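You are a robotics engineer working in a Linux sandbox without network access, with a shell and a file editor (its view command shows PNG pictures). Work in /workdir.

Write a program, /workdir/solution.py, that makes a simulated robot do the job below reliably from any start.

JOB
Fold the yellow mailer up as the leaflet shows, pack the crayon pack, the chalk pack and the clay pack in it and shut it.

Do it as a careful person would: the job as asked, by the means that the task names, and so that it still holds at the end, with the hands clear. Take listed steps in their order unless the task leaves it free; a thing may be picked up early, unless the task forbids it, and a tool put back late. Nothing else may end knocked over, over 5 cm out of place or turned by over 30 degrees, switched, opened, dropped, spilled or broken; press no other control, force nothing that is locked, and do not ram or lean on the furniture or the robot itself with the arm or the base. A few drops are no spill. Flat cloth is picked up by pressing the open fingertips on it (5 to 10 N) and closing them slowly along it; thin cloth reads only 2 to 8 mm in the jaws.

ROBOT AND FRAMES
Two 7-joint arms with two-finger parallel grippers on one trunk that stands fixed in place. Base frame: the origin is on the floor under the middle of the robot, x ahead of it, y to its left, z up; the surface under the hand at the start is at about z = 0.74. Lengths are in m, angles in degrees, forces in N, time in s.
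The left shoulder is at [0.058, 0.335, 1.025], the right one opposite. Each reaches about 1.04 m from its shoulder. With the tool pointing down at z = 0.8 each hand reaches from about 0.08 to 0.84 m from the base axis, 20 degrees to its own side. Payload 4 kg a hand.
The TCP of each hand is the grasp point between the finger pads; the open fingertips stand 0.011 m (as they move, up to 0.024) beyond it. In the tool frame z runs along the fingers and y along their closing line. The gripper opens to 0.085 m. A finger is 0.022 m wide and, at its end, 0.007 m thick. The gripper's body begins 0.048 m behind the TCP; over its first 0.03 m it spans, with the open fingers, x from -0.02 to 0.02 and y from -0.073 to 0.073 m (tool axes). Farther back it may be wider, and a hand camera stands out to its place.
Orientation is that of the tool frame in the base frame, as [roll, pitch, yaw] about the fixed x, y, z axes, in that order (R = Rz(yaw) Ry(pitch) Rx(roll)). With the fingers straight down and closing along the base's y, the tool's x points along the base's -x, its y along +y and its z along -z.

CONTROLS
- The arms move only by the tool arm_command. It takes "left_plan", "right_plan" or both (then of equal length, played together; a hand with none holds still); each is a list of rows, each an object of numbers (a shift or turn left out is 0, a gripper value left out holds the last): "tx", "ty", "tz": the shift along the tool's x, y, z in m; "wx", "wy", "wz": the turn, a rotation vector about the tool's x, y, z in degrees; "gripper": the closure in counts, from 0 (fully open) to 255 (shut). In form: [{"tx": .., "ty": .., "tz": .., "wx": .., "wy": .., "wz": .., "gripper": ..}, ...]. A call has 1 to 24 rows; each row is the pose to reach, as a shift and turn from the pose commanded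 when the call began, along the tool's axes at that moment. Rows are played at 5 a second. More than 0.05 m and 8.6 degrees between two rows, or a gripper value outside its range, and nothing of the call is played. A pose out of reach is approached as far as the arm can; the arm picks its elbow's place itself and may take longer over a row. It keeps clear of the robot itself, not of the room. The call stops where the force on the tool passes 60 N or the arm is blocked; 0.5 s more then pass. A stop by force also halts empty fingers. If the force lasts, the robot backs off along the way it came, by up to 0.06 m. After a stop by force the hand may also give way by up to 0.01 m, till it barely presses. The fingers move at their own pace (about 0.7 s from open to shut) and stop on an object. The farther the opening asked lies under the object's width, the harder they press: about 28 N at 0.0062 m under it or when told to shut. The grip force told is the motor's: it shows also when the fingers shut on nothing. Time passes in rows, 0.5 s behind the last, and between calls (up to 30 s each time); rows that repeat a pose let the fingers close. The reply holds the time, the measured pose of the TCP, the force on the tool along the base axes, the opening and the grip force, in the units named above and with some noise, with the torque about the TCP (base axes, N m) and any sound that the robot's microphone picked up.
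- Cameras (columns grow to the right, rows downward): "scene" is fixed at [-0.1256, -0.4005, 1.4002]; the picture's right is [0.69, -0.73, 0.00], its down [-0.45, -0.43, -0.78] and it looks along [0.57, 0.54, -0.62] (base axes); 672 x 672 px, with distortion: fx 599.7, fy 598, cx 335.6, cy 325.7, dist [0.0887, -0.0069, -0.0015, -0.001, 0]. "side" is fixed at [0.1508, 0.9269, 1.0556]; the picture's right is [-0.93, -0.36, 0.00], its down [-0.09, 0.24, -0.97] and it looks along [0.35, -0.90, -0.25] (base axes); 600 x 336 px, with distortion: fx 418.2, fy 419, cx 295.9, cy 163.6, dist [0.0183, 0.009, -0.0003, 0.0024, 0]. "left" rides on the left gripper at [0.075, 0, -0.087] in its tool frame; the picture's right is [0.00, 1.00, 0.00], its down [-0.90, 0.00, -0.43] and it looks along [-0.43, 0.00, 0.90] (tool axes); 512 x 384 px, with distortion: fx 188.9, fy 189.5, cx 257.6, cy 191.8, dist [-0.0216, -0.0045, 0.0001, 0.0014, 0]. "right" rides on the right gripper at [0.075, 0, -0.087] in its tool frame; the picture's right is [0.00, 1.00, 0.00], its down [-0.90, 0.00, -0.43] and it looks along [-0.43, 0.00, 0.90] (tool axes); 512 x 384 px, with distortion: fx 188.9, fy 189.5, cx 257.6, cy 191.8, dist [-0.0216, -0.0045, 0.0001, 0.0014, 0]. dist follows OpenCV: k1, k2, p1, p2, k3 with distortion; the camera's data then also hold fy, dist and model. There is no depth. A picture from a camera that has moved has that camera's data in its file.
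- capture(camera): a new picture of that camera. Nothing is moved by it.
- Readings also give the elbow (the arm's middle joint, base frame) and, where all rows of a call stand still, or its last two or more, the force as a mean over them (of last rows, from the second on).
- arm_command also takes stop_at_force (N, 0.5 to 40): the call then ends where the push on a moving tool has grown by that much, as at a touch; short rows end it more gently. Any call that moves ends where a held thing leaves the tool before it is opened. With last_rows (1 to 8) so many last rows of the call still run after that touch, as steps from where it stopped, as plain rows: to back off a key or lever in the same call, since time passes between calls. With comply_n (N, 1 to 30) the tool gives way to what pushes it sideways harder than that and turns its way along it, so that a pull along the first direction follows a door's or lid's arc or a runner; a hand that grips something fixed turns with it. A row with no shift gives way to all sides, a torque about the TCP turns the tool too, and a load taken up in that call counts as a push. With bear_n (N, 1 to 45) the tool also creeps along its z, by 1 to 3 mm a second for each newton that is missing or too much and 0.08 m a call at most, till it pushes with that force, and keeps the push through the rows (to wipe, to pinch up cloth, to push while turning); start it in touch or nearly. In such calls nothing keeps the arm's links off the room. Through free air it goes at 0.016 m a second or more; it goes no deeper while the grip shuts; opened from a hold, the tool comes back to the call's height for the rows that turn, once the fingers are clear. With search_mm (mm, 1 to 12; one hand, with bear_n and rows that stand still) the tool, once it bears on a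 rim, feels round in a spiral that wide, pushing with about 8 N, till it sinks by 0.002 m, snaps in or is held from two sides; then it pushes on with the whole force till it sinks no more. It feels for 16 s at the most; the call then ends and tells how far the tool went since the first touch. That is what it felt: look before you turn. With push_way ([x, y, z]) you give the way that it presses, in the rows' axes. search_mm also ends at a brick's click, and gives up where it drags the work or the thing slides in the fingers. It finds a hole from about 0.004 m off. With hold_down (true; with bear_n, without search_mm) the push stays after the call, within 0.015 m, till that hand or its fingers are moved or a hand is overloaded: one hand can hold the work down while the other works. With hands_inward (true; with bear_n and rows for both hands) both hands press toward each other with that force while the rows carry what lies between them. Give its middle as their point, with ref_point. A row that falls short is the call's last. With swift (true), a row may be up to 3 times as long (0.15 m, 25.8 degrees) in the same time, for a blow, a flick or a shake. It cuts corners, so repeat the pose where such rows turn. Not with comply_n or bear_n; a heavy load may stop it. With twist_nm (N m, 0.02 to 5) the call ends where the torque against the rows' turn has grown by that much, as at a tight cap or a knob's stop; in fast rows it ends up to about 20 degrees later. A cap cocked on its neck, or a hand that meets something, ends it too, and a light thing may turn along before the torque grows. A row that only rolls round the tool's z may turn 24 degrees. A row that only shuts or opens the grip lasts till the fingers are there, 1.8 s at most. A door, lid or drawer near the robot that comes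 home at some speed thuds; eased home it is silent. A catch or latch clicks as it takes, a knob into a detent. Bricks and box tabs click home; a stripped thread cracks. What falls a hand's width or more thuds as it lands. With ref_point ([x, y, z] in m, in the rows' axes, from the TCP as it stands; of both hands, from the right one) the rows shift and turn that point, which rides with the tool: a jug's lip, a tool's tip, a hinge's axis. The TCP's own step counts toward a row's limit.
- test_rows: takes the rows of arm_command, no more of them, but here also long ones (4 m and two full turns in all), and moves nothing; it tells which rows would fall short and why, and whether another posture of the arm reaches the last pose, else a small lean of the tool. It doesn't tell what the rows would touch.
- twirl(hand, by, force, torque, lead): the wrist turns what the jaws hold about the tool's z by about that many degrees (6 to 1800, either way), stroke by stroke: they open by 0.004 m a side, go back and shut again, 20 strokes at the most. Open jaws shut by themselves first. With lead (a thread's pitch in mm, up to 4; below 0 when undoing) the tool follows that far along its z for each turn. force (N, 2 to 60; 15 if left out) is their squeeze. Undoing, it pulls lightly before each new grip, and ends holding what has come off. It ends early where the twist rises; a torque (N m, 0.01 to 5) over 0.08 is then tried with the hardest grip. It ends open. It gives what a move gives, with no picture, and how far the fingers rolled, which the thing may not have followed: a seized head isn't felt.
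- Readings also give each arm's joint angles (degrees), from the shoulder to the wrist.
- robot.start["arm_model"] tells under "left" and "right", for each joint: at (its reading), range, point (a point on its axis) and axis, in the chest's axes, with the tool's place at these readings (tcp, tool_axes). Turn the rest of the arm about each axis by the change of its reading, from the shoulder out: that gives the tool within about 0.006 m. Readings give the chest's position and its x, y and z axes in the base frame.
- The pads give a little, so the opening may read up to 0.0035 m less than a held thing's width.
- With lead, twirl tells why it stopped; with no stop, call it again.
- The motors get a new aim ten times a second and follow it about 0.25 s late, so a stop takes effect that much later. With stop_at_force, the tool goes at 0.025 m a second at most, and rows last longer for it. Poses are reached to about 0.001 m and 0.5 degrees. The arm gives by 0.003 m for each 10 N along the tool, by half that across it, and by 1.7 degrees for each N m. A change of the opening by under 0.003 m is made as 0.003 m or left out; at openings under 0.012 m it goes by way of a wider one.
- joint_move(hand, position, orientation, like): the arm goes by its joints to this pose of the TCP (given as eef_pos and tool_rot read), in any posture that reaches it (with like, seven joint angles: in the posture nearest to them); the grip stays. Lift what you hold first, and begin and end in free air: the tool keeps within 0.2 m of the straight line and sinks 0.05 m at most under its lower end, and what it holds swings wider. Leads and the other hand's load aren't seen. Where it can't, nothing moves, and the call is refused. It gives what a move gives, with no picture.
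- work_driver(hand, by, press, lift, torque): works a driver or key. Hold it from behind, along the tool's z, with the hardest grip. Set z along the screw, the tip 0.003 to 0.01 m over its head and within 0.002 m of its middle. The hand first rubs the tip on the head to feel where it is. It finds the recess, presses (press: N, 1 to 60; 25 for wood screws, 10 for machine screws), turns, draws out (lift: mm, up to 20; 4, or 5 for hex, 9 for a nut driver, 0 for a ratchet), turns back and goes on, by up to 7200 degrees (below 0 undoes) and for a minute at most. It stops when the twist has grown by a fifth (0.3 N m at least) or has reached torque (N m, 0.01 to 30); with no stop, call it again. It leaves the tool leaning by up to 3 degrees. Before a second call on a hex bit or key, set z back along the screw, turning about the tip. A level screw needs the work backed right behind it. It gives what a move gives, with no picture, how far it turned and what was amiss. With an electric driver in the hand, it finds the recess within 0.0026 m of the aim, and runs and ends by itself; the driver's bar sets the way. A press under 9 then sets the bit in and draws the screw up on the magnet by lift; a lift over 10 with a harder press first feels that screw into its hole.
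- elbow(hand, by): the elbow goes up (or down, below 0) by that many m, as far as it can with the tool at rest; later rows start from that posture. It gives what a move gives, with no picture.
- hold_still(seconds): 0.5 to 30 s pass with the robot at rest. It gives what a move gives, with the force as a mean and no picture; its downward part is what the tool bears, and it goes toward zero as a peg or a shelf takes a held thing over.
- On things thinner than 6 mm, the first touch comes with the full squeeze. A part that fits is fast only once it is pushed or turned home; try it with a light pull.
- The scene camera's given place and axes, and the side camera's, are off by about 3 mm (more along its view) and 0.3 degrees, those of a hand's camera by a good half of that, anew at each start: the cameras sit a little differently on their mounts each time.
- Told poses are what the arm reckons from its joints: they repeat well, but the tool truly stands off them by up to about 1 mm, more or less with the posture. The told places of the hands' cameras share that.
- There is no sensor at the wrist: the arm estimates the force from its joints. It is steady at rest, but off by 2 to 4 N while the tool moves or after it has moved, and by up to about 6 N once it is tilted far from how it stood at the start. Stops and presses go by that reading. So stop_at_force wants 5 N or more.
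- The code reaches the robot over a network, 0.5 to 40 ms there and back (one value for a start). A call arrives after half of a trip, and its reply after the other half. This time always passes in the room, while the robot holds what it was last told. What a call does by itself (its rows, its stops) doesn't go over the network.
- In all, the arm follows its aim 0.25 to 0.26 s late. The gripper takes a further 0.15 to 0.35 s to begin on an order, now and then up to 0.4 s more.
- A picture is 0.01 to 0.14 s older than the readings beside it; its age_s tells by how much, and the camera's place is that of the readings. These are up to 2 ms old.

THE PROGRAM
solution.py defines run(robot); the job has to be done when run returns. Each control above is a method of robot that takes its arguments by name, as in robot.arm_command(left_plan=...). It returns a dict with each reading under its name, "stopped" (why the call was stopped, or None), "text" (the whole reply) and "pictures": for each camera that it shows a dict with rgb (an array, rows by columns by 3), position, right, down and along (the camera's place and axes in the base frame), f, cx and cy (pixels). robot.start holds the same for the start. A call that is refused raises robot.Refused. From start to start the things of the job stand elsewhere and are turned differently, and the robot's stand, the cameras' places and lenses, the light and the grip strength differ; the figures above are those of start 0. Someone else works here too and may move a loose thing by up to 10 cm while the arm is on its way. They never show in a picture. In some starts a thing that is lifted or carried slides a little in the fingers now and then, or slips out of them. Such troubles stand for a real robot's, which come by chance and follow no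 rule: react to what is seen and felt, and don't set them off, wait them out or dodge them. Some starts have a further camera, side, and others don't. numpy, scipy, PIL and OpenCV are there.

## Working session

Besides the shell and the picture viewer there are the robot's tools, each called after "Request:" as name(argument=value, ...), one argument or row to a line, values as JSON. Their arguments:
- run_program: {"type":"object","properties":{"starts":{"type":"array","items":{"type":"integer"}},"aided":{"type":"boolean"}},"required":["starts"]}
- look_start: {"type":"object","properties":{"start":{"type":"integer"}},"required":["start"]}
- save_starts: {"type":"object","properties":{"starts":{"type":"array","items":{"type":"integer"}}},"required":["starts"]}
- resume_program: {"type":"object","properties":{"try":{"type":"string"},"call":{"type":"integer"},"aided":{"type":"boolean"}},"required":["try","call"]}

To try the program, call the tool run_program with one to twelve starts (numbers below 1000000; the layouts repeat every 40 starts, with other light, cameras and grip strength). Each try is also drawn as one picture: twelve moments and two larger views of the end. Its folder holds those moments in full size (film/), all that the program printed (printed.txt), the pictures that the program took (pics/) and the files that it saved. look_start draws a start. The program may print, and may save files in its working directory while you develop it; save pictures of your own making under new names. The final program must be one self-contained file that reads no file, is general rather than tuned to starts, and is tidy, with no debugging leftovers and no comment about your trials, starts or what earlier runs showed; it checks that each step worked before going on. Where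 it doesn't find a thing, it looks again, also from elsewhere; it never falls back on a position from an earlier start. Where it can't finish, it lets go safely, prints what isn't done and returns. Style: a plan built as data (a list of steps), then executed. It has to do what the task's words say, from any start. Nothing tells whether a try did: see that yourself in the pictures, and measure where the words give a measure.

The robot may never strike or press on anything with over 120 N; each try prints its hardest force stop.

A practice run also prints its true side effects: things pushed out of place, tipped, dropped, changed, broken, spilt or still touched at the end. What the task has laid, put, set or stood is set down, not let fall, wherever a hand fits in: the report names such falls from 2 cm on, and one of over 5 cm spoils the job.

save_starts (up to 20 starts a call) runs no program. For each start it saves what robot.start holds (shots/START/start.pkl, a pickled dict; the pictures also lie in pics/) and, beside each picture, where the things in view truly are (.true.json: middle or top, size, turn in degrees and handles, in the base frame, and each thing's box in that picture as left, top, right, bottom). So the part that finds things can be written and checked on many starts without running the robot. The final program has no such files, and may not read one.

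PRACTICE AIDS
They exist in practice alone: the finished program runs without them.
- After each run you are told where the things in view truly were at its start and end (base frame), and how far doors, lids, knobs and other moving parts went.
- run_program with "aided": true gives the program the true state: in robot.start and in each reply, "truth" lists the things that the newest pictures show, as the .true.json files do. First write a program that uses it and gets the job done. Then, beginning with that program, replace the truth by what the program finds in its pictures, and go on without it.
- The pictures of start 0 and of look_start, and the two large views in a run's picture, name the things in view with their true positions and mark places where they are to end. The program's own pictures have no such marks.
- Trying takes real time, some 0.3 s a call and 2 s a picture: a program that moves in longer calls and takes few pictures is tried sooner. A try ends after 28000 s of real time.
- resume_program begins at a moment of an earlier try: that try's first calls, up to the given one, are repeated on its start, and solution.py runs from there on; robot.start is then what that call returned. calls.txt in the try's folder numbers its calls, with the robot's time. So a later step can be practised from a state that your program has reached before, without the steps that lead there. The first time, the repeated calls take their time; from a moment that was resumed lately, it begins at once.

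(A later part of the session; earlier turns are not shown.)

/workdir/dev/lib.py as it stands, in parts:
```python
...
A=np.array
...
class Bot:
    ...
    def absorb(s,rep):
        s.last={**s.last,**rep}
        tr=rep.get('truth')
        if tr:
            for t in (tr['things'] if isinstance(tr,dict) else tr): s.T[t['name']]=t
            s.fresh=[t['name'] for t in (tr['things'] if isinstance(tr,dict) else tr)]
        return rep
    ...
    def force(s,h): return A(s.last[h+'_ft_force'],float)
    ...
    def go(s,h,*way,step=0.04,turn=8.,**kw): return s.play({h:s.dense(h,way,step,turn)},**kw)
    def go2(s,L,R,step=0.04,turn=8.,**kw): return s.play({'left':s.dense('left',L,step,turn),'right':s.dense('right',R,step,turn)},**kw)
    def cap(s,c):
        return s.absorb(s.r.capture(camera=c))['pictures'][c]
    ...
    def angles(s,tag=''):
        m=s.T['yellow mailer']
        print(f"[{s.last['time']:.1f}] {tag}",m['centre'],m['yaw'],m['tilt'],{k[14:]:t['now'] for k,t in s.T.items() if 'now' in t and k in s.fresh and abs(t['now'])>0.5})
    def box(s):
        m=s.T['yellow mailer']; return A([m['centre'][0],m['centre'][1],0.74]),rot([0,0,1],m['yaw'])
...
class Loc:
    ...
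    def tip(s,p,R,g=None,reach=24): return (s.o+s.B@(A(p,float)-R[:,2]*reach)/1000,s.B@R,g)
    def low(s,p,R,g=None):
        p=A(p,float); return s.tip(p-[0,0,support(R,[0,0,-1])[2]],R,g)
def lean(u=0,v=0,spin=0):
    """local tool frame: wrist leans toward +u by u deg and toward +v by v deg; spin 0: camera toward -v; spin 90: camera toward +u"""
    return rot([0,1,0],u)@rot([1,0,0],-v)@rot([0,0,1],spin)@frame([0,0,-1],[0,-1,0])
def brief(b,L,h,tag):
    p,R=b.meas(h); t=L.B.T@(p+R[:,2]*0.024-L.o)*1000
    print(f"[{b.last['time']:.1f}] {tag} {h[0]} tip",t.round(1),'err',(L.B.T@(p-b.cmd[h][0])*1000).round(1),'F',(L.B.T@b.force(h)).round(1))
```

Request:
run_program(
  starts=[3],
  aided=true,
)

```text
start 3: the program ran to its end; ended at 59 s after 34 calls; force stops 0; side effects: kit box is still touched; picture: runs/005_start3/film.png
truly, at the start (base frame, m): yellow mailer middle [0.324, 0.184, 0.741], turned -85.0 degrees; crayon pack middle [0.308, -0.169, 0.753], turned -67.0 degrees; yellow mailer inside top [0.328, 0.184, 0.743], turned -85.0 degrees; chalk pack middle [0.383, -0.143, 0.753], turned -76.0 degrees; clay pack middle [0.459, -0.117, 0.753], turned -68.0 degrees; yellow mailer left lid wing middle [0.47, 0.3, 0.741], turned to 0.0 degrees (shut 90.0, open 0.0); yellow mailer lid middle [0.479, 0.197, 0.741], turned to -0.0 degrees (shut 90.0, open 0.0); yellow mailer left back ear middle [0.391, 0.301, 0.741], turned to 0.0 degrees (shut 90.0, open 0.0); yellow mailer tuck flap middle [0.552, 0.204, 0.741], turned to -0.0 degrees (shut 90.0, open 0.0); yellow mailer back wall middle [0.403, 0.191, 0.741], turned to -0.0 degrees (shut 90.0, open 0.0); yellow mailer left outer wall middle [0.314, 0.306, 0.741], turned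 to -0.0 degrees (shut 90.0, open 0.0); yellow mailer right lid wing middle [0.488, 0.094, 0.741], turned to 0.0 degrees (shut 90.0, open 0.0); green plug middle [0.477, -0.327, 0.746], turned -90.0 degrees; yellow mailer left wall top middle [0.311, 0.339, 0.741], turned to -0.0 degrees (shut 90.0, open 0.0); yellow mailer right back ear middle [0.411, 0.08, 0.741], turned to 0.0 degrees (shut 90.0, open 0.0); art goods tray middle [0.383, -0.143, 0.747], turned -71.0 degrees
truly, at the end (base frame, m): yellow mailer middle [0.326, 0.184, 0.741], turned -84.0 degrees; crayon pack middle [0.308, -0.169, 0.753], turned -67.0 degrees; yellow mailer inside top [0.33, 0.184, 0.743], turned -84.0 degrees; chalk pack middle [0.383, -0.143, 0.753], turned -76.0 degrees; clay pack middle [0.459, -0.117, 0.753], turned -68.0 degrees; yellow mailer left outer wall middle [0.313, 0.306, 0.741], turned to 0.0 degrees (shut 90.0, open 0.0); yellow mailer right front ear middle [0.261, 0.065, 0.742], turned to 0.0 degrees (shut 90.0, open 0.0); yellow mailer left wall top middle [0.31, 0.339, 0.741], turned to -0.0 degrees (shut 90.0, open 0.0); yellow mailer left front ear middle [0.238, 0.286, 0.742], turned to 0.0 degrees (shut 90.0, open 0.0); yellow mailer left back ear middle [0.391, 0.302, 0.742], turned to 0.0 degrees (shut 90.0, open 0.0); yellow mailer front wall middle [0.248, 0.176, 0.742], turned to 1.2 degrees (shut 90.0, open 0.0); yellow mailer left inner wall middle [0.306, 0.37, 0.741], turned to -0.0 degrees (shut 90.0, open 0.0); yellow mailer back wall middle [0.404, 0.192, 0.741], turned to 0.0 degrees (shut 90.0, open 0.0); yellow mailer right outer wall middle [0.339, 0.061, 0.741], turned to -0.0 degrees (shut 90.0, open 0.0); yellow mailer right wall top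 middle [0.342, 0.029, 0.741], turned to 0.0 degrees (shut 90.0, open 0.0); yellow mailer left lid wing middle [0.47, 0.303, 0.742], turned to 0.0 degrees (shut 90.0, open 0.0)
truly, parts that move: yellow mailer left lid wing turns from 90 (shut) to 0 (open) degrees: 0 at the start, 0 to 0 on the way, 0 at the end; yellow mailer lid turns from 90 (shut) to 0 (open) degrees: -0 at the start, -0 to -0 on the way, 0 at the end; yellow mailer left back ear turns from 90 (shut) to 0 (open) degrees: 0 at the start, 0 to 0 on the way, 0 at the end; yellow mailer tuck flap turns from 90 (shut) to 0 (open) degrees: -0 at the start, -0 to -0 on the way, -0 at the end; yellow mailer back wall turns from 90 (shut) to 0 (open) degrees: -0 at the start, -0 to -0 on the way, 0 at the end; yellow mailer left outer wall turns from 90 (shut) to 0 (open) degrees: -0 at the start, -0 to -0 on the way, 0 at the end; yellow mailer right lid wing turns from 90 (shut) to 0 (open) degrees: 0 at the start, 0 to 0 on the way, 0 at the end; yellow mailer left wall top turns from 90 (shut) to 0 (open) degrees: -0 at the start, -0 to -0 on the way, -0 at the end
[5.2] hold l tip [-75.1   0.    3.7] err [-0.1 -0.   3.1] F [1.3 0.1 9.9]
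[7.8] z2 r tip [  70.8 -124.6    2.4] err [ 0.7 -0.6  0.4] F [1.3 1.4 0. ]
[8.9] z-2 r tip [  71.  -124.5    0. ] err [ 0.9 -0.5  2. ] F [3.  0.6 3.6]
[10.0] z0.3 r tip [  71.  -124.6    0.1] err [ 0.9 -0.6 -0.2] F [1.6 1.2 0.2]
[11.1] v-120.0 r tip [  70.5 -120.8    0.3] err [ 0.4 -0.8  0. ] F [0.9 0.2 0.2]
[12.2] v-119.0 r tip [  70.8 -119.5    0.4] err [ 0.8 -0.5  0.1] F [1.  0.1 0.1]
[13.3] v-118.0 r tip [  70.2 -118.5    0.2] err [ 0.1 -0.5 -0.1] F [ 1.1 -0.2  0.2]
[14.4] v-117.0 r tip [  70.8 -118.1    0.4] err [ 0.7 -1.   0.1] F [ 1.3 -2.4  0.6]
[15.6] v-116.0 r tip [  70.9 -116.9    0.7] err [ 0.8 -0.8  0.4] F [ 2.  -2.8  0.2]
[16.7] v-115.0 r tip [  70.8 -115.9    0.7] err [ 0.7 -0.9  0.4] F [ 1.9 -3.1  0. ]
[17.8] th5 r tip [  70.5 -115.1    5.2] err [ 0.4 -0.3  0.1] F [ 1.5 -0.5 -0.6]
[17.8]  [0.326, 0.184, 0.741] -84.0 0 {'front wall': 1.2}
[18.9] th10 r tip [  70.4 -115.    10.1] err [ 0.3 -0.8  0.2] F [ 1.1 -0.3 -1.1]
[18.9]  [0.326, 0.184, 0.741] -84.0 0 {'front wall': 1.2}
[20.4] th20 r tip [  70.1 -111.7   19.5] err [ 0.  -0.5  0.6] F [ 1.1 -1.4 -1.1]
[20.4]  [0.326, 0.184, 0.741] -84.0 0 {'front wall': 1.2}
[21.9] th30 r tip [  70.5 -107.    27.1] err [ 0.4 -0.3 -0.2] F [ 1.8 -1.4 -1.2]
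[21.9]  [0.326, 0.184, 0.741] -84.0 0 {'front wall': 1.2}
[23.1] held 45 [0.326, 0.184, 0.741] -84.0 0 {'front wall': 1.2}
[24.0] released [0.326, 0.184, 0.741] -84.0 0 {'front wall': 1.2}
[27.5] later [0.326, 0.184, 0.741] -84.0 0 {'front wall': 1.2}
[29.4] held 60 [0.326, 0.184, 0.741] -84.0 0 {'front wall': 1.2}
[30.6] released [0.326, 0.184, 0.741] -84.0 0 {'front wall': 1.2}
[34.1] later [0.326, 0.184, 0.741] -84.0 0 {'front wall': 1.2}
[36.5] held 75 [0.326, 0.184, 0.741] -84.0 0 {'front wall': 1.2}
[38.0] released [0.326, 0.184, 0.741] -84.0 0 {'front wall': 1.2}
[41.5] later [0.326, 0.184, 0.741] -84.0 0 {'front wall': 1.2}
[44.4] held 90 [0.326, 0.184, 0.741] -84.0 0 {'front wall': 1.2}
[46.1] released [0.326, 0.184, 0.741] -84.0 0 {'front wall': 1.2}
[49.6] later [0.326, 0.184, 0.741] -84.0 0 {'front wall': 1.2}
[53.1] held 105 [0.326, 0.184, 0.741] -84.0 0 {'front wall': 1.2}
[55.2] released [0.326, 0.184, 0.741] -84.0 0 {'front wall': 1.2}
[58.8] later [0.326, 0.184, 0.741] -84.0 0 {'front wall': 1.2}
```

```bash
cd /workdir; cat > dev/e2.py <<'EOF'
def run(robot):
    b=Bot(robot); L=Loc(*b.box())
    Rl=lean(-30,20); Rr=lean(0); U=25
    b.go2([L.low([U-5,30,60],Rl,255)],[L.low([150,-125,120],Rr,255)])
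    b.go('left',L.low([U-5,30,8],Rl)); b.go('left',*[L.low([U-5,30,-5],Rl)]*2,step=0.004); brief(b,L,'left','hold')
    b.go('right',L.low([U,-124,30],Rr)); b.cap('scene')
    b.go('right',*[L.low([U,-124,0.3],Rr)]*3); brief(b,L,'right',f'z')
    for v in np.arange(-119,-110,1.):
        b.go('right',*[L.low([U,v,0.3],Rr)]*3); brief(b,L,'right',f'v{v}')
        if (L.B.T@b.force('right'))[1]<-7: break
    r0=-v-11-49
    def at(th,r): 
        t=np.radians(th); return L.low([U,-49-r*np.cos(t)-11,0.3+r*np.sin(t)],Rr)
    for th,r in [(2,r0),(5,r0),(10,r0),(20,r0-.5),(30,r0-1)]:
        b.go('right',at(th,r),at(th,r),step=0.003); brief(b,L,'right',f'th{th}'); b.angles()
    b.cap('side')
    for th in [45,60,75,90,105]:
        b.go('right',at(30,53),at(40,50),*[at(t,45) for t in range(45,th+1,5)]); b.angles(f'held {th}'); brief(b,L,'right','')
        b.go('right',*[at(t,45) for t in range(th,44,-10)],at(20,50)); b.angles('released'); b.absorb(robot.hold_still(seconds=3)); b.angles('later')
EOF
cat dev/lib.py dev/e2.py > solution.py
```

```text
(no output)
```

Request:
run_program(
  starts=[3],
  aided=true,
)

```text
start 3: the program ran to its end; ended at 59 s after 35 calls; force stops 0; side effects: kit box is still touched; picture: runs/006_start3/film.png
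truly, at the start (base frame, m): yellow mailer middle [0.324, 0.184, 0.741], turned -85.0 degrees; crayon pack middle [0.308, -0.169, 0.753], turned -67.0 degrees; yellow mailer inside top [0.328, 0.184, 0.743], turned -85.0 degrees; chalk pack middle [0.383, -0.143, 0.753], turned -76.0 degrees; clay pack middle [0.459, -0.117, 0.753], turned -68.0 degrees; yellow mailer left lid wing middle [0.47, 0.3, 0.741], turned to 0.0 degrees (shut 90.0, open 0.0); yellow mailer lid middle [0.479, 0.197, 0.741], turned to -0.0 degrees (shut 90.0, open 0.0); yellow mailer left back ear middle [0.391, 0.301, 0.741], turned to 0.0 degrees (shut 90.0, open 0.0); yellow mailer tuck flap middle [0.552, 0.204, 0.741], turned to -0.0 degrees (shut 90.0, open 0.0); yellow mailer back wall middle [0.403, 0.191, 0.741], turned to -0.0 degrees (shut 90.0, open 0.0); yellow mailer left outer wall middle [0.314, 0.306, 0.741], turned to -0.0 degrees (shut 90.0, open 0.0); yellow mailer right lid wing middle [0.488, 0.094, 0.741], turned to 0.0 degrees (shut 90.0, open 0.0); green plug middle [0.477, -0.327, 0.746], turned -90.0 degrees; yellow mailer left wall top middle [0.311, 0.339, 0.741], turned to -0.0 degrees (shut 90.0, open 0.0); yellow mailer right back ear middle [0.411, 0.08, 0.741], turned to 0.0 degrees (shut 90.0, open 0.0); art goods tray middle [0.383, -0.143, 0.747], turned -71.0 degrees
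truly, at the end (base frame, m): yellow mailer middle [0.329, 0.184, 0.741], turned -85.0 degrees; crayon pack middle [0.308, -0.169, 0.753], turned -67.0 degrees; yellow mailer inside top [0.333, 0.184, 0.743], turned -85.0 degrees; chalk pack middle [0.383, -0.143, 0.753], turned -76.0 degrees; clay pack middle [0.459, -0.117, 0.753], turned -68.0 degrees; yellow mailer back wall middle [0.407, 0.191, 0.742], turned to 0.0 degrees (shut 90.0, open 0.0); yellow mailer front wall middle [0.251, 0.176, 0.742], turned to -0.0 degrees (shut 90.0, open 0.0); yellow mailer right front ear middle [0.262, 0.066, 0.742], turned to 0.0 degrees (shut 90.0, open 0.0); yellow mailer right back ear middle [0.416, 0.08, 0.742], turned to 0.0 degrees (shut 90.0, open 0.0); yellow mailer lid middle [0.483, 0.198, 0.742], turned to 0.2 degrees (shut 90.0, open 0.0); yellow mailer right outer wall middle [0.34, 0.061, 0.742], turned to 0.4 degrees (shut 90.0, open 0.0); yellow mailer left back ear middle [0.395, 0.302, 0.742], turned to 0.0 degrees (shut 90.0, open 0.0); yellow mailer left outer wall middle [0.317, 0.306, 0.742], turned to 0.4 degrees (shut 90.0, open 0.0); yellow mailer left front ear middle [0.241, 0.287, 0.742], turned to 0.0 degrees (shut 90.0, open 0.0); yellow mailer right lid wing middle [0.493, 0.095, 0.742], turned to 0.0 degrees (shut 90.0, open 0.0); yellow mailer right wall top middle [0.343, 0.028, 0.742], turned to -0.0 degrees (shut 90.0, open 0.0)
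truly, parts that move: yellow mailer left lid wing turns from 90 (shut) to 0 (open) degrees: 0 at the start, 0 to 0 on the way, 0 at the end; yellow mailer lid turns from 90 (shut) to 0 (open) degrees: -0 at the start, -0 to 0.2 on the way, 0.2 at the end; yellow mailer left back ear turns from 90 (shut) to 0 (open) degrees: 0 at the start, 0 to 0 on the way, 0 at the end; yellow mailer tuck flap turns from 90 (shut) to 0 (open) degrees: -0 at the start, -0 to -0 on the way, -0 at the end; yellow mailer back wall turns from 90 (shut) to 0 (open) degrees: -0 at the start, -0 to 6.2 on the way, 0 at the end; yellow mailer left outer wall turns from 90 (shut) to 0 (open) degrees: -0 at the start, -0 to 1.2 on the way, 0.4 at the end; yellow mailer right lid wing turns from 90 (shut) to 0 (open) degrees: 0 at the start, 0 to 0 on the way, 0 at the end; yellow mailer left wall top turns from 90 (shut) to 0 (open) degrees: -0 at the start, -0 to -0 on the way, -0 at the end
  25.7 -118.6    0.6] err [ 0.7 -0.6  0.3] F [ 0.5 -1.   0. ]
[11.3] v-117.0 r tip [  25.2 -118.6    0.6] err [ 0.2 -1.5  0.3] F [ 0.8 -2.8  0.2]
[12.4] v-116.0 r tip [  25.2 -118.5    0.6] err [ 0.2 -2.4  0.3] F [ 0.4 -3.8  0.1]
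[13.5] v-115.0 r tip [  25.3 -118.4    0.6] err [ 0.3 -3.3  0.3] F [ 0.3 -5.5  0.3]
[14.6] v-114.0 r tip [  25.6 -117.6    0.7] err [ 0.6 -3.5  0.4] F [ 1.1 -6.   1. ]
[15.8] v-113.0 r tip [  25.6 -117.6    0.7] err [ 0.5 -4.4  0.4] F [ 1.1 -6.7  1. ]
[16.9] v-112.0 r tip [  25.8 -116.1    0.6] err [ 0.7 -3.9  0.3] F [ 0.6 -7.1  1. ]
[17.8] th2 r tip [  25.6 -116.1    1.9] err [ 0.5 -3.9 -0.2] F [ 0.7 -6.7  0.3]
[17.8]  [0.327, 0.184, 0.741] -85.0 0 {'front wall': 1.2}
[18.7] th5 r tip [  25.8 -115.8    4.2] err [ 0.7 -3.8 -0.6] F [ 0.4 -6.  -1.2]
[18.7]  [0.327, 0.184, 0.742] -85.0 0 {'front wall': 2.5}
[19.8] th10 r tip [  26.1 -115.7    8.1] err [ 1.  -4.3 -1.2] F [ 0.8 -5.4 -1.3]
[19.8]  [0.327, 0.184, 0.743] -85.0 1 {'back wall': 1.5, 'front wall': 3.2}
[21.3] th20 r tip [  26.1 -114.7   17. ] err [ 0.9 -6.  -0.9] F [ 1.7 -7.7 -0.7]
[21.3]  [0.327, 0.184, 0.745] -85.0 4 {'back wall': 4.1, 'left outer wall': 0.7, 'front wall': 5.1, 'right outer wall': 0.7}
[22.6] th30 r tip [  26.1 -111.8   25.3] err [ 1.  -7.2 -0.5] F [  0.8 -10.2  -0.8]
[22.6]  [0.329, 0.184, 0.747] -85.0 6 {'back wall': 6.2, 'left outer wall': 1.2, 'front wall': 7.6, 'right outer wall': 1.2}
[23.8] held 45 [0.329, 0.184, 0.742] -85.0 0 {}
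[23.8]  r tip [ 25.5 -92.7  32.1] err [ 0.4 -0.8 -0. ] F [ 1.5 -1.7  0.4]
[24.7] released [0.329, 0.184, 0.741] -85.0 0 {}
[28.2] later [0.329, 0.184, 0.741] -85.0 0 {}
[29.9] held 60 [0.329, 0.184, 0.741] -85.0 0 {}
[29.9]  r tip [ 26.1 -83.3  40. ] err [ 1.  -0.8  0.7] F [ 0.4 -0.   1.2]
[31.0] released [0.329, 0.184, 0.741] -85.0 0 {}
[34.5] later [0.329, 0.184, 0.741] -85.0 0 {}
[36.9] held 75 [0.329, 0.184, 0.741] -85.0 0 {}
[36.9]  r tip [ 24.8 -72.5  43.9] err [-0.2 -0.8  0.1] F [-0.9 -0.6  0.1]
[38.4] released [0.329, 0.184, 0.741] -85.0 0 {}
[41.9] later [0.329, 0.184, 0.741] -85.0 0 {}
[44.8] held 90 [0.329, 0.184, 0.741] -85.0 0 {}
[44.8]  r tip [ 25.6 -60.7  45.9] err [ 0.5 -0.7  0.6] F [ 0.8 -1.8  1. ]
[46.5] released [0.329, 0.184, 0.741] -85.0 0 {}
[50.0] later [0.329, 0.184, 0.741] -85.0 0 {}
[53.5] held 105 [0.329, 0.184, 0.741] -85.0 0 {}
[53.5]  r tip [ 25.6 -49.   43.6] err [ 0.5 -0.6 -0.2] F [ 0.7 -1.6  1.4]
[55.7] released [0.329, 0.184, 0.741] -85.0 0 {}
[59.2] later [0.329, 0.184, 0.741] -85.0 0 {}
```

```bash
cd /workdir; cat > dev/e2.py <<'EOF'
def run(robot):
    b=Bot(robot); L=Loc(*b.box())
    Rl=lean(0,35,0); Rr=lean(0); U=20
    def hold(v,z): return L.tip([U-10,v,z+11*np.sin(np.radians(35))],Rl,0,reach=11)
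    b.go2([hold(-30,60)],[L.low([150,-125,120],Rr,255)])
    b.go('left',hold(-30,8)); b.go('left',*[hold(-30,-5)]*2,step=0.004); brief(b,L,'left','hold')
    b.go('right',L.low([U,-124,30],Rr)); b.cap('scene')
    b.go('right',*[L.low([U,-124,0.3],Rr)]*3); brief(b,L,'right',f'z')
    for v in np.arange(-118,-110,1.5):
        b.go('right',*[L.low([U,v,0.3],Rr)]*3); brief(b,L,'right',f'v{v}')
        if (L.B.T@b.force('right'))[1]<-5: break
    r0=-v-11-49
    def at(th,r): 
        t=np.radians(th); return L.low([U,-49-r*np.cos(t)-11,0.3+r*np.sin(t)],Rr)
    for th,r in [(5,r0),(10,r0),(15,r0),(20,r0),(30,r0),(40,r0-1)]:
        b.go('right',at(th,r),at(th,r),at(th,r),step=0.003); brief(b,L,'right',f'th{th}'); b.angles()
    b.cap('side')
    for th in [45,60,75,90,105,120]:
        b.go('right',at(40,53),*[at(t,50) for t in range(45,th+1,5)],at(th,50),at(th,50)); b.angles(f'held {th}'); brief(b,L,'right','')
        b.go('right',*[at(t,50) for t in range(th,44,-10)],at(35,54)); b.angles('released')
    b.absorb(robot.hold_still(seconds=10)); b.angles('later')
EOF
cat dev/lib.py dev/e2.py > solution.py
```

```text
(no output)
```

Request:
run_program(
  starts=[3],
  aided=true,
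)

```text
start 3: the program ran to its end; ended at 58 s after 30 calls; force stops 0; side effects: kit box is still touched; picture: runs/007_start3/film.png
truly, at the start (base frame, m): yellow mailer middle [0.324, 0.184, 0.741], turned -85.0 degrees; crayon pack middle [0.308, -0.169, 0.753], turned -67.0 degrees; yellow mailer inside top [0.328, 0.184, 0.743], turned -85.0 degrees; chalk pack middle [0.383, -0.143, 0.753], turned -76.0 degrees; clay pack middle [0.459, -0.117, 0.753], turned -68.0 degrees; yellow mailer left lid wing middle [0.47, 0.3, 0.741], turned to 0.0 degrees (shut 90.0, open 0.0); yellow mailer lid middle [0.479, 0.197, 0.741], turned to -0.0 degrees (shut 90.0, open 0.0); yellow mailer left back ear middle [0.391, 0.301, 0.741], turned to 0.0 degrees (shut 90.0, open 0.0); yellow mailer tuck flap middle [0.552, 0.204, 0.741], turned to -0.0 degrees (shut 90.0, open 0.0); yellow mailer back wall middle [0.403, 0.191, 0.741], turned to -0.0 degrees (shut 90.0, open 0.0); yellow mailer left outer wall middle [0.314, 0.306, 0.741], turned to -0.0 degrees (shut 90.0, open 0.0); yellow mailer right lid wing middle [0.488, 0.094, 0.741], turned to 0.0 degrees (shut 90.0, open 0.0); green plug middle [0.477, -0.327, 0.746], turned -90.0 degrees; yellow mailer left wall top middle [0.311, 0.339, 0.741], turned to -0.0 degrees (shut 90.0, open 0.0); yellow mailer right back ear middle [0.411, 0.08, 0.741], turned to 0.0 degrees (shut 90.0, open 0.0); art goods tray middle [0.383, -0.143, 0.747], turned -71.0 degrees
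truly, at the end (base frame, m): yellow mailer middle [0.33, 0.182, 0.741], turned -84.0 degrees; crayon pack middle [0.308, -0.169, 0.753], turned -67.0 degrees; yellow mailer inside top [0.334, 0.182, 0.743], turned -84.0 degrees; chalk pack middle [0.383, -0.143, 0.753], turned -76.0 degrees; clay pack middle [0.459, -0.117, 0.753], turned -68.0 degrees; yellow mailer front wall middle [0.253, 0.174, 0.742], turned to 0.1 degrees (shut 90.0, open 0.0); yellow mailer back wall middle [0.409, 0.19, 0.742], turned to 0.0 degrees (shut 90.0, open 0.0); yellow mailer right front ear middle [0.265, 0.064, 0.742], turned to 0.0 degrees (shut 90.0, open 0.0); yellow mailer right outer wall middle [0.343, 0.06, 0.742], turned to 0.1 degrees (shut 90.0, open 0.0); yellow mailer left front ear middle [0.243, 0.285, 0.742], turned to 0.0 degrees (shut 90.0, open 0.0); yellow mailer left outer wall middle [0.318, 0.304, 0.742], turned to 0.4 degrees (shut 90.0, open 0.0); yellow mailer right back ear middle [0.418, 0.079, 0.742], turned to 0.0 degrees (shut 90.0, open 0.0); yellow mailer right wall top middle [0.346, 0.027, 0.742], turned to -0.0 degrees (shut 90.0, open 0.0); yellow mailer left back ear middle [0.396, 0.3, 0.742], turned to 0.0 degrees (shut 90.0, open 0.0); yellow mailer left wall top middle [0.315, 0.337, 0.742], turned to 0.0 degrees (shut 90.0, open 0.0); yellow mailer right inner wall middle [0.349, -0.005, 0.742], turned to -0.0 degrees (shut 90.0, open 0.0)
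truly, parts that move: yellow mailer left lid wing turns from 90 (shut) to 0 (open) degrees: 0 at the start, 0 to 0 on the way, 0 at the end; yellow mailer lid turns from 90 (shut) to 0 (open) degrees: -0 at the start, -0 to -0 on the way, -0 at the end; yellow mailer left back ear turns from 90 (shut) to 0 (open) degrees: 0 at the start, 0 to 0 on the way, 0 at the end; yellow mailer tuck flap turns from 90 (shut) to 0 (open) degrees: -0 at the start, -0 to -0 on the way, -0 at the end; yellow mailer back wall turns from 90 (shut) to 0 (open) degrees: -0 at the start, -0 to -0 on the way, 0 at the end; yellow mailer left outer wall turns from 90 (shut) to 0 (open) degrees: -0 at the start, -0 to 0.4 on the way, 0.4 at the end; yellow mailer right lid wing turns from 90 (shut) to 0 (open) degrees: 0 at the start, 0 to 0 on the way, 0 at the end; yellow mailer left wall top turns from 90 (shut) to 0 (open) degrees: -0 at the start, -0 to -0 on the way, 0 at the end
[5.3] hold l tip [  9.8 -37.4  -2.2] err [-0.1  0.1  7.1] F [ 0.4 -0.4 20.2]
[7.8] z r tip [  20.3 -125.     0.3] err [ 0.2 -1.   0. ] F [1.2 0.8 0.6]
[8.9] v-118.0 r tip [  20.4 -119.1    0.8] err [ 0.3 -1.1  0.5] F [0.6 0.4 0.4]
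[10.0] v-116.5 r tip [  20.5 -118.4    0.7] err [ 0.5 -1.8  0.4] F [ 0.5 -2.4  0.9]
[11.1] v-115.0 r tip [  20.5 -118.4    0.7] err [ 0.5 -3.2  0.4] F [ 0.1 -4.4  1. ]
[12.2] v-113.5 r tip [  20.6 -118.4    0.7] err [ 0.5 -4.7  0.4] F [ 1.2 -5.6  1.5]
[13.6] th5 r tip [  20.6 -118.2    4.4] err [ 0.6 -4.6 -0.6] F [ 1.6 -7.5 -0.8]
[13.6]  [0.324, 0.184, 0.741] -85.0 0 {'front wall': 3.5}
[14.9] th10 r tip [  20.6 -117.8    8.3] err [ 0.6 -4.9 -1.3] F [ 1.2 -7.6 -1. ]
[14.9]  [0.324, 0.184, 0.741] -85.0 0 {'front wall': 7.3}
[16.2] th15 r tip [  20.6 -112.1   14.7] err [ 0.6 -0.4  0.6] F [ 0.9 -1.1  0.4]
[16.2]  [0.324, 0.184, 0.741] -85.0 0 {}
[17.5] th20 r tip [  20.4 -110.5   18.7] err [ 0.4 -0.2  0.1] F [-0.1 -1.2 -0.2]
[17.5]  [0.324, 0.184, 0.741] -85.0 0 {}
[19.2] th30 r tip [  20.3 -106.4   27.6] err [ 0.3 -0.   0.5] F [-0.1 -0.4 -0.7]
[19.2]  [0.324, 0.184, 0.741] -85.0 0 {}
[20.9] th40 r tip [  21.  -100.7   34.7] err [ 1.  -0.5  0.7] F [ 0.4 -1.5 -1.3]
[20.9]  [0.324, 0.184, 0.741] -85.0 0 {}
[22.3] held 45 [0.324, 0.184, 0.741] -85.0 0 {}
[22.3]  r tip [ 20.4 -96.4  36. ] err [ 0.4 -1.2  0.3] F [ 0.6 -3.4 -1.7]
[23.2] released [0.324, 0.184, 0.741] -85.0 0 {}
[25.1] held 60 [0.324, 0.184, 0.741] -85.0 0 {}
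[25.1]  r tip [ 21.  -91.   41.5] err [ 0.9 -6.2 -2.1] F [  1.2 -10.3  -1.9]
[26.2] released [0.324, 0.184, 0.741] -85.0 0 {}
[28.7] held 75 [0.327, 0.184, 0.741] -85.0 0 {}
[28.7]  r tip [ 19.8 -82.8  46.5] err [ -0.2 -10.3  -2.1] F [  2.6 -15.   -3.9]
[30.2] released [0.327, 0.184, 0.741] -85.0 0 {}
[33.4] held 90 [0.33, 0.184, 0.741] -84.0 0 {}
[33.4]  r tip [ 19.4 -73.9  47.4] err [ -0.6 -14.7  -2.9] F [  1.8 -21.4  -4.3]
[35.1] released [0.329, 0.184, 0.741] -85.0 0 {}
[38.8] held 105 [0.332, 0.184, 0.741] -84.0 0 {}
[38.8]  r tip [ 17.7 -65.4  47.4] err [ -2.1 -19.5  -1.2] F [  2.2 -29.2  -3.9]
[40.9] released [0.33, 0.183, 0.741] -84.0 0 {}
[45.2] held 120 [0.338, 0.182, 0.741] -83.0 0 {}
[45.2]  r tip [ 16.2 -56.4  47.1] err [ -3.3 -23.1   3.4] F [  7.4 -36.    6.4]
[47.5] released [0.331, 0.182, 0.741] -84.0 0 {}
[58.1] later [0.33, 0.182, 0.741] -84.0 0 {}
```

```bash
cd /workdir
cat > dev/e2.py <<'EOF'
def run(robot):
    b=Bot(robot); L=Loc(*b.box())
    Rl=lean(-35,0,0); Rr=lean(0); U=25
    def hold(v,z,u=-30): return L.tip([u,v,z],lean(0,30,90),128,reach=22)
    def hold(v,z): return L.low([-5,v,z],lean(-38,12,0),255)
    b.go2([hold(-30,60)],[L.low([150,-125,120],Rr,255)])
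    b.go('left',hold(-32,8)); b.go('left',*[hold(-32,-13)]*2,step=0.004); brief(b,L,'left','hold')
    U=12
    b.go('right',L.low([U+40,-124,30],Rr),L.low([U,-124,30],Rr)); b.cap('scene')
    b.go('right',*[L.low([U,-124,-0.3],Rr)]*3); brief(b,L,'right',f'z')
    for v in (-116,-112,-109):
        b.go('right',*[L.low([U,v,-0.3],Rr)]*3); brief(b,L,'right',f'v{v}')
    r0=58.4; I=9
    def at(th,r,I=0): 
        t=np.radians(th); r=r-I; return L.low([U,-49-r*np.cos(t)-11,r*np.sin(t)+I*np.sin(t)*0.5],Rr)
    for th in [4,8,12,16,20,25,30,40]:
        b.go('right',*[at(th,r0,I)]*3,step=0.002); brief(b,L,'right',f'th{th}'); b.angles()
    b.cap('side')
EOF
cat dev/lib.py dev/e2.py > solution.py
```

```text
(no output)
```

Request:
run_program(
  starts=[3],
  aided=true,
)

```text
start 3: the program ran to its end; ended at 24 s after 18 calls; force stops 0; side effects: kit box is still touched; picture: runs/008_start3/film.png
truly, at the start (base frame, m): yellow mailer middle [0.324, 0.184, 0.741], turned -85.0 degrees; crayon pack middle [0.308, -0.169, 0.753], turned -67.0 degrees; yellow mailer inside top [0.328, 0.184, 0.743], turned -85.0 degrees; chalk pack middle [0.383, -0.143, 0.753], turned -76.0 degrees; clay pack middle [0.459, -0.117, 0.753], turned -68.0 degrees; yellow mailer left lid wing middle [0.47, 0.3, 0.741], turned to 0.0 degrees (shut 90.0, open 0.0); yellow mailer lid middle [0.479, 0.197, 0.741], turned to -0.0 degrees (shut 90.0, open 0.0); yellow mailer left back ear middle [0.391, 0.301, 0.741], turned to 0.0 degrees (shut 90.0, open 0.0); yellow mailer tuck flap middle [0.552, 0.204, 0.741], turned to -0.0 degrees (shut 90.0, open 0.0); yellow mailer back wall middle [0.403, 0.191, 0.741], turned to -0.0 degrees (shut 90.0, open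 0.0); yellow mailer left outer wall middle [0.314, 0.306, 0.741], turned to -0.0 degrees (shut 90.0, open 0.0); yellow mailer right lid wing middle [0.488, 0.094, 0.741], turned to 0.0 degrees (shut 90.0, open 0.0); green plug middle [0.477, -0.327, 0.746], turned -90.0 degrees; yellow mailer left wall top middle [0.311, 0.339, 0.741], turned to -0.0 degrees (shut 90.0, open 0.0); yellow mailer right back ear middle [0.411, 0.08, 0.741], turned to 0.0 degrees (shut 90.0, open 0.0); art goods tray middle [0.383, -0.143, 0.747], turned -71.0 degrees
truly, at the end (base frame, m): yellow mailer middle [0.324, 0.184, 0.741], turned -85.0 degrees; crayon pack middle [0.308, -0.169, 0.753], turned -67.0 degrees; yellow mailer inside top [0.328, 0.184, 0.743], turned -85.0 degrees; chalk pack middle [0.383, -0.143, 0.753], turned -76.0 degrees; clay pack middle [0.459, -0.117, 0.753], turned -68.0 degrees; yellow mailer front wall middle [0.246, 0.177, 0.742], turned to 0.1 degrees (shut 90.0, open 0.0); yellow mailer left front ear middle [0.238, 0.288, 0.742], turned to 0.0 degrees (shut 90.0, open 0.0); yellow mailer left outer wall middle [0.314, 0.306, 0.741], turned to 0.0 degrees (shut 90.0, open 0.0); yellow mailer back wall middle [0.403, 0.191, 0.741], turned to -0.0 degrees (shut 90.0, open 0.0); yellow mailer right front ear middle [0.257, 0.066, 0.742], turned to 0.0 degrees (shut 90.0, open 0.0); yellow mailer left back ear middle [0.391, 0.301, 0.741], turned to 0.0 degrees (shut 90.0, open 0.0); yellow mailer left wall top middle [0.311, 0.339, 0.742], turned to -0.0 degrees (shut 90.0, open 0.0); yellow mailer right outer wall middle [0.335, 0.061, 0.741], turned to 0.0 degrees (shut 90.0, open 0.0); yellow mailer right back ear middle [0.411, 0.08, 0.742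], turned to 0.0 degrees (shut 90.0, open 0.0); yellow mailer left inner wall middle [0.308, 0.371, 0.742], turned to -0.0 degrees (shut 90.0, open 0.0); yellow mailer right wall top middle [0.338, 0.028, 0.742], turned to -0.0 degrees (shut 90.0, open 0.0)
truly, parts that move: yellow mailer left lid wing turns from 90 (shut) to 0 (open) degrees: 0 at the start, 0 to 0 on the way, 0 at the end; yellow mailer lid turns from 90 (shut) to 0 (open) degrees: -0 at the start, -0 to -0 on the way, -0 at the end; yellow mailer left back ear turns from 90 (shut) to 0 (open) degrees: 0 at the start, 0 to 0 on the way, 0 at the end; yellow mailer tuck flap turns from 90 (shut) to 0 (open) degrees: -0 at the start, -0 to -0 on the way, -0 at the end; yellow mailer back wall turns from 90 (shut) to 0 (open) degrees: -0 at the start, -0 to -0 on the way, -0 at the end; yellow mailer left outer wall turns from 90 (shut) to 0 (open) degrees: -0 at the start, -0 to -0 on the way, 0 at the end; yellow mailer right lid wing turns from 90 (shut) to 0 (open) degrees: 0 at the start, 0 to 0 on the way, 0 at the end; yellow mailer left wall top turns from 90 (shut) to 0 (open) degrees: -0 at the start, -0 to -0 on the way, -0 at the end
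[5.8] hold l tip [ -4.7 -32.1   5.5] err [ 0.1 -0.3 12.3] F [-0.5  0.2 37.7]
[8.4] z r tip [  12.1 -124.9    0.3] err [ 0.1 -0.9  0.6] F [0.7 1.9 1.1]
[9.5] v-116 r tip [  12.6 -118.6    0.2] err [ 0.6 -2.6  0.5] F [ 1.5 -2.3  1.5]
[10.7] v-112 r tip [  12.6 -118.6    0.3] err [ 0.5 -6.3  0.6] F [ 2.4 -6.6  2.4]
[11.8] v-109 r tip [  12.7 -118.4    0.3] err [ 0.7 -9.2  0.6] F [ 2.4 -9.7  2.4]
[13.3] th4 r tip [  12.9 -118.3    2.3] err [ 0.8 -8.7 -1.5] F [ 3.1 -8.8 -0.5]
[13.3]  [0.324, 0.184, 0.741] -85.0 0 {'front wall': 2.1}
[14.6] th8 r tip [  12.9 -118.2    5.9] err [ 0.9 -9.  -1.6] F [ 2.8 -9.  -1. ]
[14.6]  [0.324, 0.184, 0.741] -85.0 0 {'front wall': 5.5}
[15.9] th12 r tip [  12.9 -117.5    9.1] err [ 0.8 -8.8 -2.1] F [  2.3 -10.4  -1.7]
[15.9]  [0.324, 0.184, 0.741] -85.0 0 {'front wall': 8.5}
[17.2] th16 r tip [  12.8 -116.9   13. ] err [ 0.7 -9.  -1.9] F [  2. -11.  -2.]
[17.2]  [0.324, 0.184, 0.741] -85.0 0 {'front wall': 12.5}
[18.5] th20 r tip [  12.6 -107.5   18.7] err [ 0.6 -1.1  0.3] F [ 0.5  0.8 -0.4]
[18.5]  [0.324, 0.184, 0.741] -85.0 0 {}
[20.1] th25 r tip [  12.7 -105.4   23. ] err [ 0.7 -0.6  0.2] F [0.3 0.3 0.2]
[20.1]  [0.324, 0.184, 0.741] -85.0 0 {}
[21.6] th30 r tip [  13.  -103.7   26.9] err [ 1.  -0.9 -0. ] F [0.3 0.1 0.8]
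[21.6]  [0.324, 0.184, 0.741] -85.0 0 {}
[23.5] th40 r tip [ 12.8 -98.5  35. ] err [ 0.8 -0.7  0.4] F [ 0.6 -0.1 -0.3]
[23.5]  [0.324, 0.184, 0.741] -85.0 0 {}
```

```bash
cd /workdir; cat > dev/e3.py <<'EOF'
def run(robot):
    b=Bot(robot); L=Loc(*b.box()); V=-73
    def hold(z): return L.low([55,V,z],lean(-45,0,0),255)
    Rr=lean(0,0,90)
    b.go2([hold(60)],[L.low([200,V,120],Rr,255)])
    b.go('left',hold(8)); b.go('left',*[hold(-10)]*2,step=0.004); brief(b,L,'left','hold')
    b.go('right',L.low([152,V,30],Rr)); b.cap('scene');  b.cap('right')
    b.go('right',*[L.low([152,V,-0.3],Rr)]*3); brief(b,L,'right',f'z')
    for u in (146,143,140):
        b.go('right',*[L.low([u,V,-0.3],Rr)]*3); brief(b,L,'right',f'u{u}')
    def at(th,r,ln=0): 
        t=np.radians(th); R=lean(ln,0,90); return L.tip(A([90+r*np.cos(t),V,r*np.sin(t)+1])+11*R[:,0],R)
    for th in [6,12,18,24,30,36]:
        b.go('right',*[at(th,38.5)]*3,step=0.002); brief(b,L,'right',f'th{th}'); b.angles()
    for th in [45,60,75,90,105,120,135]:
        ln=lambda t: min(40,max(0,t-45))
        b.go('right',*[at(t,37,ln(t)) for t in range(40,th+1,5)],*[at(th,37,ln(th))]*2); b.angles(f'held {th}'); brief(b,L,'right','')
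        b.go('right',*[at(t,37,ln(t)) for t in range(th,39,-10)],at(30,40)); b.angles('released')
    b.absorb(robot.hold_still(seconds=10)); b.angles('later')
EOF
cat dev/lib.py dev/e3.py > solution.py
```

```text
(no output)
```

Request:
run_program(
  starts=[3],
  aided=true,
)

```text
start 3: the program ran to its end; ended at 73 s after 32 calls; force stops 0; side effects: none; picture: runs/009_start3/film.png
truly, at the start (base frame, m): yellow mailer middle [0.324, 0.184, 0.741], turned -85.0 degrees; crayon pack middle [0.308, -0.169, 0.753], turned -67.0 degrees; yellow mailer inside top [0.328, 0.184, 0.743], turned -85.0 degrees; chalk pack middle [0.383, -0.143, 0.753], turned -76.0 degrees; clay pack middle [0.459, -0.117, 0.753], turned -68.0 degrees; yellow mailer left lid wing middle [0.47, 0.3, 0.741], turned to 0.0 degrees (shut 90.0, open 0.0); yellow mailer lid middle [0.479, 0.197, 0.741], turned to -0.0 degrees (shut 90.0, open 0.0); yellow mailer left back ear middle [0.391, 0.301, 0.741], turned to 0.0 degrees (shut 90.0, open 0.0); yellow mailer tuck flap middle [0.552, 0.204, 0.741], turned to -0.0 degrees (shut 90.0, open 0.0); yellow mailer back wall middle [0.403, 0.191, 0.741], turned to -0.0 degrees (shut 90.0, open 0.0); yellow mailer left outer wall middle [0.314, 0.306, 0.741], turned to -0.0 degrees (shut 90.0, open 0.0); yellow mailer right lid wing middle [0.488, 0.094, 0.741], turned to 0.0 degrees (shut 90.0, open 0.0); green plug middle [0.477, -0.327, 0.746], turned -90.0 degrees; yellow mailer left wall top middle [0.311, 0.339, 0.741], turned to -0.0 degrees (shut 90.0, open 0.0); yellow mailer right back ear middle [0.411, 0.08, 0.741], turned to 0.0 degrees (shut 90.0, open 0.0); art goods tray middle [0.383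, -0.143, 0.747], turned -71.0 degrees
truly, at the end (base frame, m): yellow mailer middle [0.324, 0.184, 0.741], turned -85.0 degrees; crayon pack middle [0.308, -0.169, 0.753], turned -67.0 degrees; yellow mailer inside top [0.328, 0.184, 0.743], turned -85.0 degrees; chalk pack middle [0.383, -0.143, 0.753], turned -76.0 degrees; clay pack middle [0.459, -0.117, 0.753], turned -68.0 degrees; yellow mailer front wall middle [0.246, 0.177, 0.741], turned to 0.0 degrees (shut 90.0, open 0.0); yellow mailer right inner wall middle [0.34, -0.003, 0.741], turned to -0.0 degrees (shut 90.0, open 0.0); yellow mailer back wall middle [0.403, 0.191, 0.741], turned to -0.0 degrees (shut 90.0, open 0.0); yellow mailer right front ear middle [0.257, 0.066, 0.741], turned to -0.0 degrees (shut 90.0, open 0.0); yellow mailer right outer wall middle [0.335, 0.061, 0.741], turned to -0.0 degrees (shut 90.0, open 0.0); art goods tray middle [0.383, -0.143, 0.747], turned -71.0 degrees; yellow mailer right wall top middle [0.338, 0.028, 0.741], turned to -0.0 degrees (shut 90.0, open 0.0); yellow mailer left front ear middle [0.238, 0.288, 0.741], turned to -0.0 degrees (shut 90.0, open 0.0); yellow mailer left outer wall middle [0.314, 0.306, 0.741], turned to -0.0 degrees (shut 90.0, open 0.0); yellow mailer right back ear middle [0.411, 0.08, 0.741], turned to 0.0 degrees (shut 90.0, open 0.0); yellow mailer left back ear middle [0.391, 0.301, 0.741], turned to 0.0 degrees (shut 90.0, open 0.0)
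truly, parts that move: yellow mailer left lid wing turns from 90 (shut) to 0 (open) degrees: 0 at the start, 0 to 0 on the way, 0 at the end; yellow mailer lid turns from 90 (shut) to 0 (open) degrees: -0 at the start, -0 to -0 on the way, -0 at the end; yellow mailer left back ear turns from 90 (shut) to 0 (open) degrees: 0 at the start, 0 to 0 on the way, 0 at the end; yellow mailer tuck flap turns from 90 (shut) to 0 (open) degrees: -0 at the start, -0 to -0 on the way, -0 at the end; yellow mailer back wall turns from 90 (shut) to 0 (open) degrees: -0 at the start, -0 to -0 on the way, -0 at the end; yellow mailer left outer wall turns from 90 (shut) to 0 (open) degrees: -0 at the start, -0 to -0 on the way, -0 at the end; yellow mailer right lid wing turns from 90 (shut) to 0 (open) degrees: 0 at the start, 0 to 0 on the way, 0 at the end; yellow mailer left wall top turns from 90 (shut) to 0 (open) degrees: -0 at the start, -0 to -0 on the way, -0 at the end
[7.5] hold l tip [ 28.5 -26.1  61.2] err [-23.9  47.3  68.5] F [ 2.1 -0.3 -0.8]
[9.8] z r tip [251.4  46.4  63.3] err [ 99.4 119.4  63.6] F [ 2.2 -1.3  1.3]
[10.9] u146 r tip [246.5  50.3  63.2] err [100.5 123.3  63.5] F [ 2.1 -1.1  1.8]
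[12.1] u143 r tip [244.7  52.1  63.6] err [101.7 125.1  63.9] F [ 2.6 -0.4  2. ]
[13.2] u140 r tip [241.7  53.8  63.6] err [101.7 126.7  63.9] F [ 2.8 -0.4  1.3]
[14.7] th6 r tip [241.7  54.5  68.3] err [102.4 127.4  63.3] F [ 2.6 -0.4  1.2]
[14.7]  [0.324, 0.184, 0.741] -85.0 0 {}
[16.2] th12 r tip [241.4  54.9  72.9] err [102.7 127.9  63.9] F [ 1.6 -1.   0.7]
[16.2]  [0.324, 0.184, 0.741] -85.0 0 {}
[17.7] th18 r tip [240.5  55.8  76.7] err [102.9 128.8  63.8] F [ 1.  -0.8  0.6]
[17.7]  [0.324, 0.184, 0.741] -85.0 0 {}
[19.2] th24 r tip [239.   55.9  80.7] err [102.8 128.9  64. ] F [ 1.1 -0.4  0.3]
[19.2]  [0.324, 0.184, 0.741] -85.0 0 {}
[20.7] th30 r tip [238.2  57.7  84. ] err [103.8 130.7  63.7] F [ 0.8 -1.5 -0.3]
[20.7]  [0.324, 0.184, 0.741] -85.0 0 {}
[22.2] th36 r tip [236.2  58.6  87.6] err [104.1 131.5  64. ] F [ 1.7 -1.7 -0.7]
[22.2]  [0.324, 0.184, 0.741] -85.0 0 {}
[23.6] held 45 [0.324, 0.184, 0.741] -85.0 0 {}
[23.6]  r tip [233.1  62.1  90.9] err [105.9 135.   63.7] F [ 1.8 -2.7 -0.5]
[24.5] released [0.324, 0.184, 0.741] -85.0 0 {}
[26.4] held 60 [0.324, 0.184, 0.741] -85.0 0 {}
[26.4]  r tip [226.3  67.1  94.4] err [105.9 136.2  64.2] F [ 1.7 -0.5 -0.3]
[27.9] released [0.324, 0.184, 0.741] -85.0 0 {}
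[31.2] held 75 [0.324, 0.184, 0.741] -85.0 0 {}
[31.2]  r tip [218.3  73.7  94.8] err [106.4 139.   63.6] F [ 2.  -1.9  0.2]
[33.3] released [0.324, 0.184, 0.741] -85.0 0 {}
[36.5] held 90 [0.324, 0.184, 0.741] -85.0 0 {}
[36.5]  r tip [210.3  80.3  94.5] err [108.3 143.5  63.6] F [-0.1 -0.3  1.2]
[39.0] released [0.324, 0.184, 0.741] -85.0 0 {}
[42.8] held 105 [0.324, 0.184, 0.741] -85.0 0 {}
[42.8]  r tip [203.2  85.8  93.7] err [110.9 149.1  64. ] F [ 1.7 -1.2  1.6]
[45.7] released [0.324, 0.184, 0.741] -85.0 0 {}
[50.0] held 120 [0.324, 0.184, 0.741] -85.0 0 {}
[50.0]  r tip [195.8  92.1  89.6] err [112.3 155.3  63.6] F [1.1 0.1 0.6]
[53.2] released [0.324, 0.184, 0.741] -85.0 0 {}
[58.6] held 135 [0.324, 0.184, 0.741] -85.0 0 {}
[58.6]  r tip [190.1  97.   83.7] err [114.4 160.2  63.6] F [ 0.3 -1.  -0.1]
[62.2] released [0.324, 0.184, 0.741] -85.0 0 {}
[72.7] later [0.324, 0.184, 0.741] -85.0 0 {}
```

```bash
cd /workdir; head -5 runs/009_start3/printed.txt | cut -c1-400; head -5 runs/009_start3/calls.txt
```

```text
[7.5] hold l tip [ 28.5 -26.1  61.2] err [-23.9  47.3  68.5] F [ 2.1 -0.3 -0.8]
[9.8] z r tip [251.4  46.4  63.3] err [ 99.4 119.4  63.6] F [ 2.2 -1.3  1.3]
[10.9] u146 r tip [246.5  50.3  63.2] err [100.5 123.3  63.5] F [ 2.1 -1.1  1.8]
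[12.1] u143 r tip [244.7  52.1  63.6] err [101.7 125.1  63.9] F [ 2.6 -0.4  2. ]
[13.2] u140 r tip [241.7  53.8  63.6] err [101.7 126.7  63.9] F [ 2.8 -0.4  1.3]
1 2.9 s arm_command
2 5.7 s arm_command
3 7.5 s arm_command
4 8.7 s arm_command
5 8.7 s capture
```

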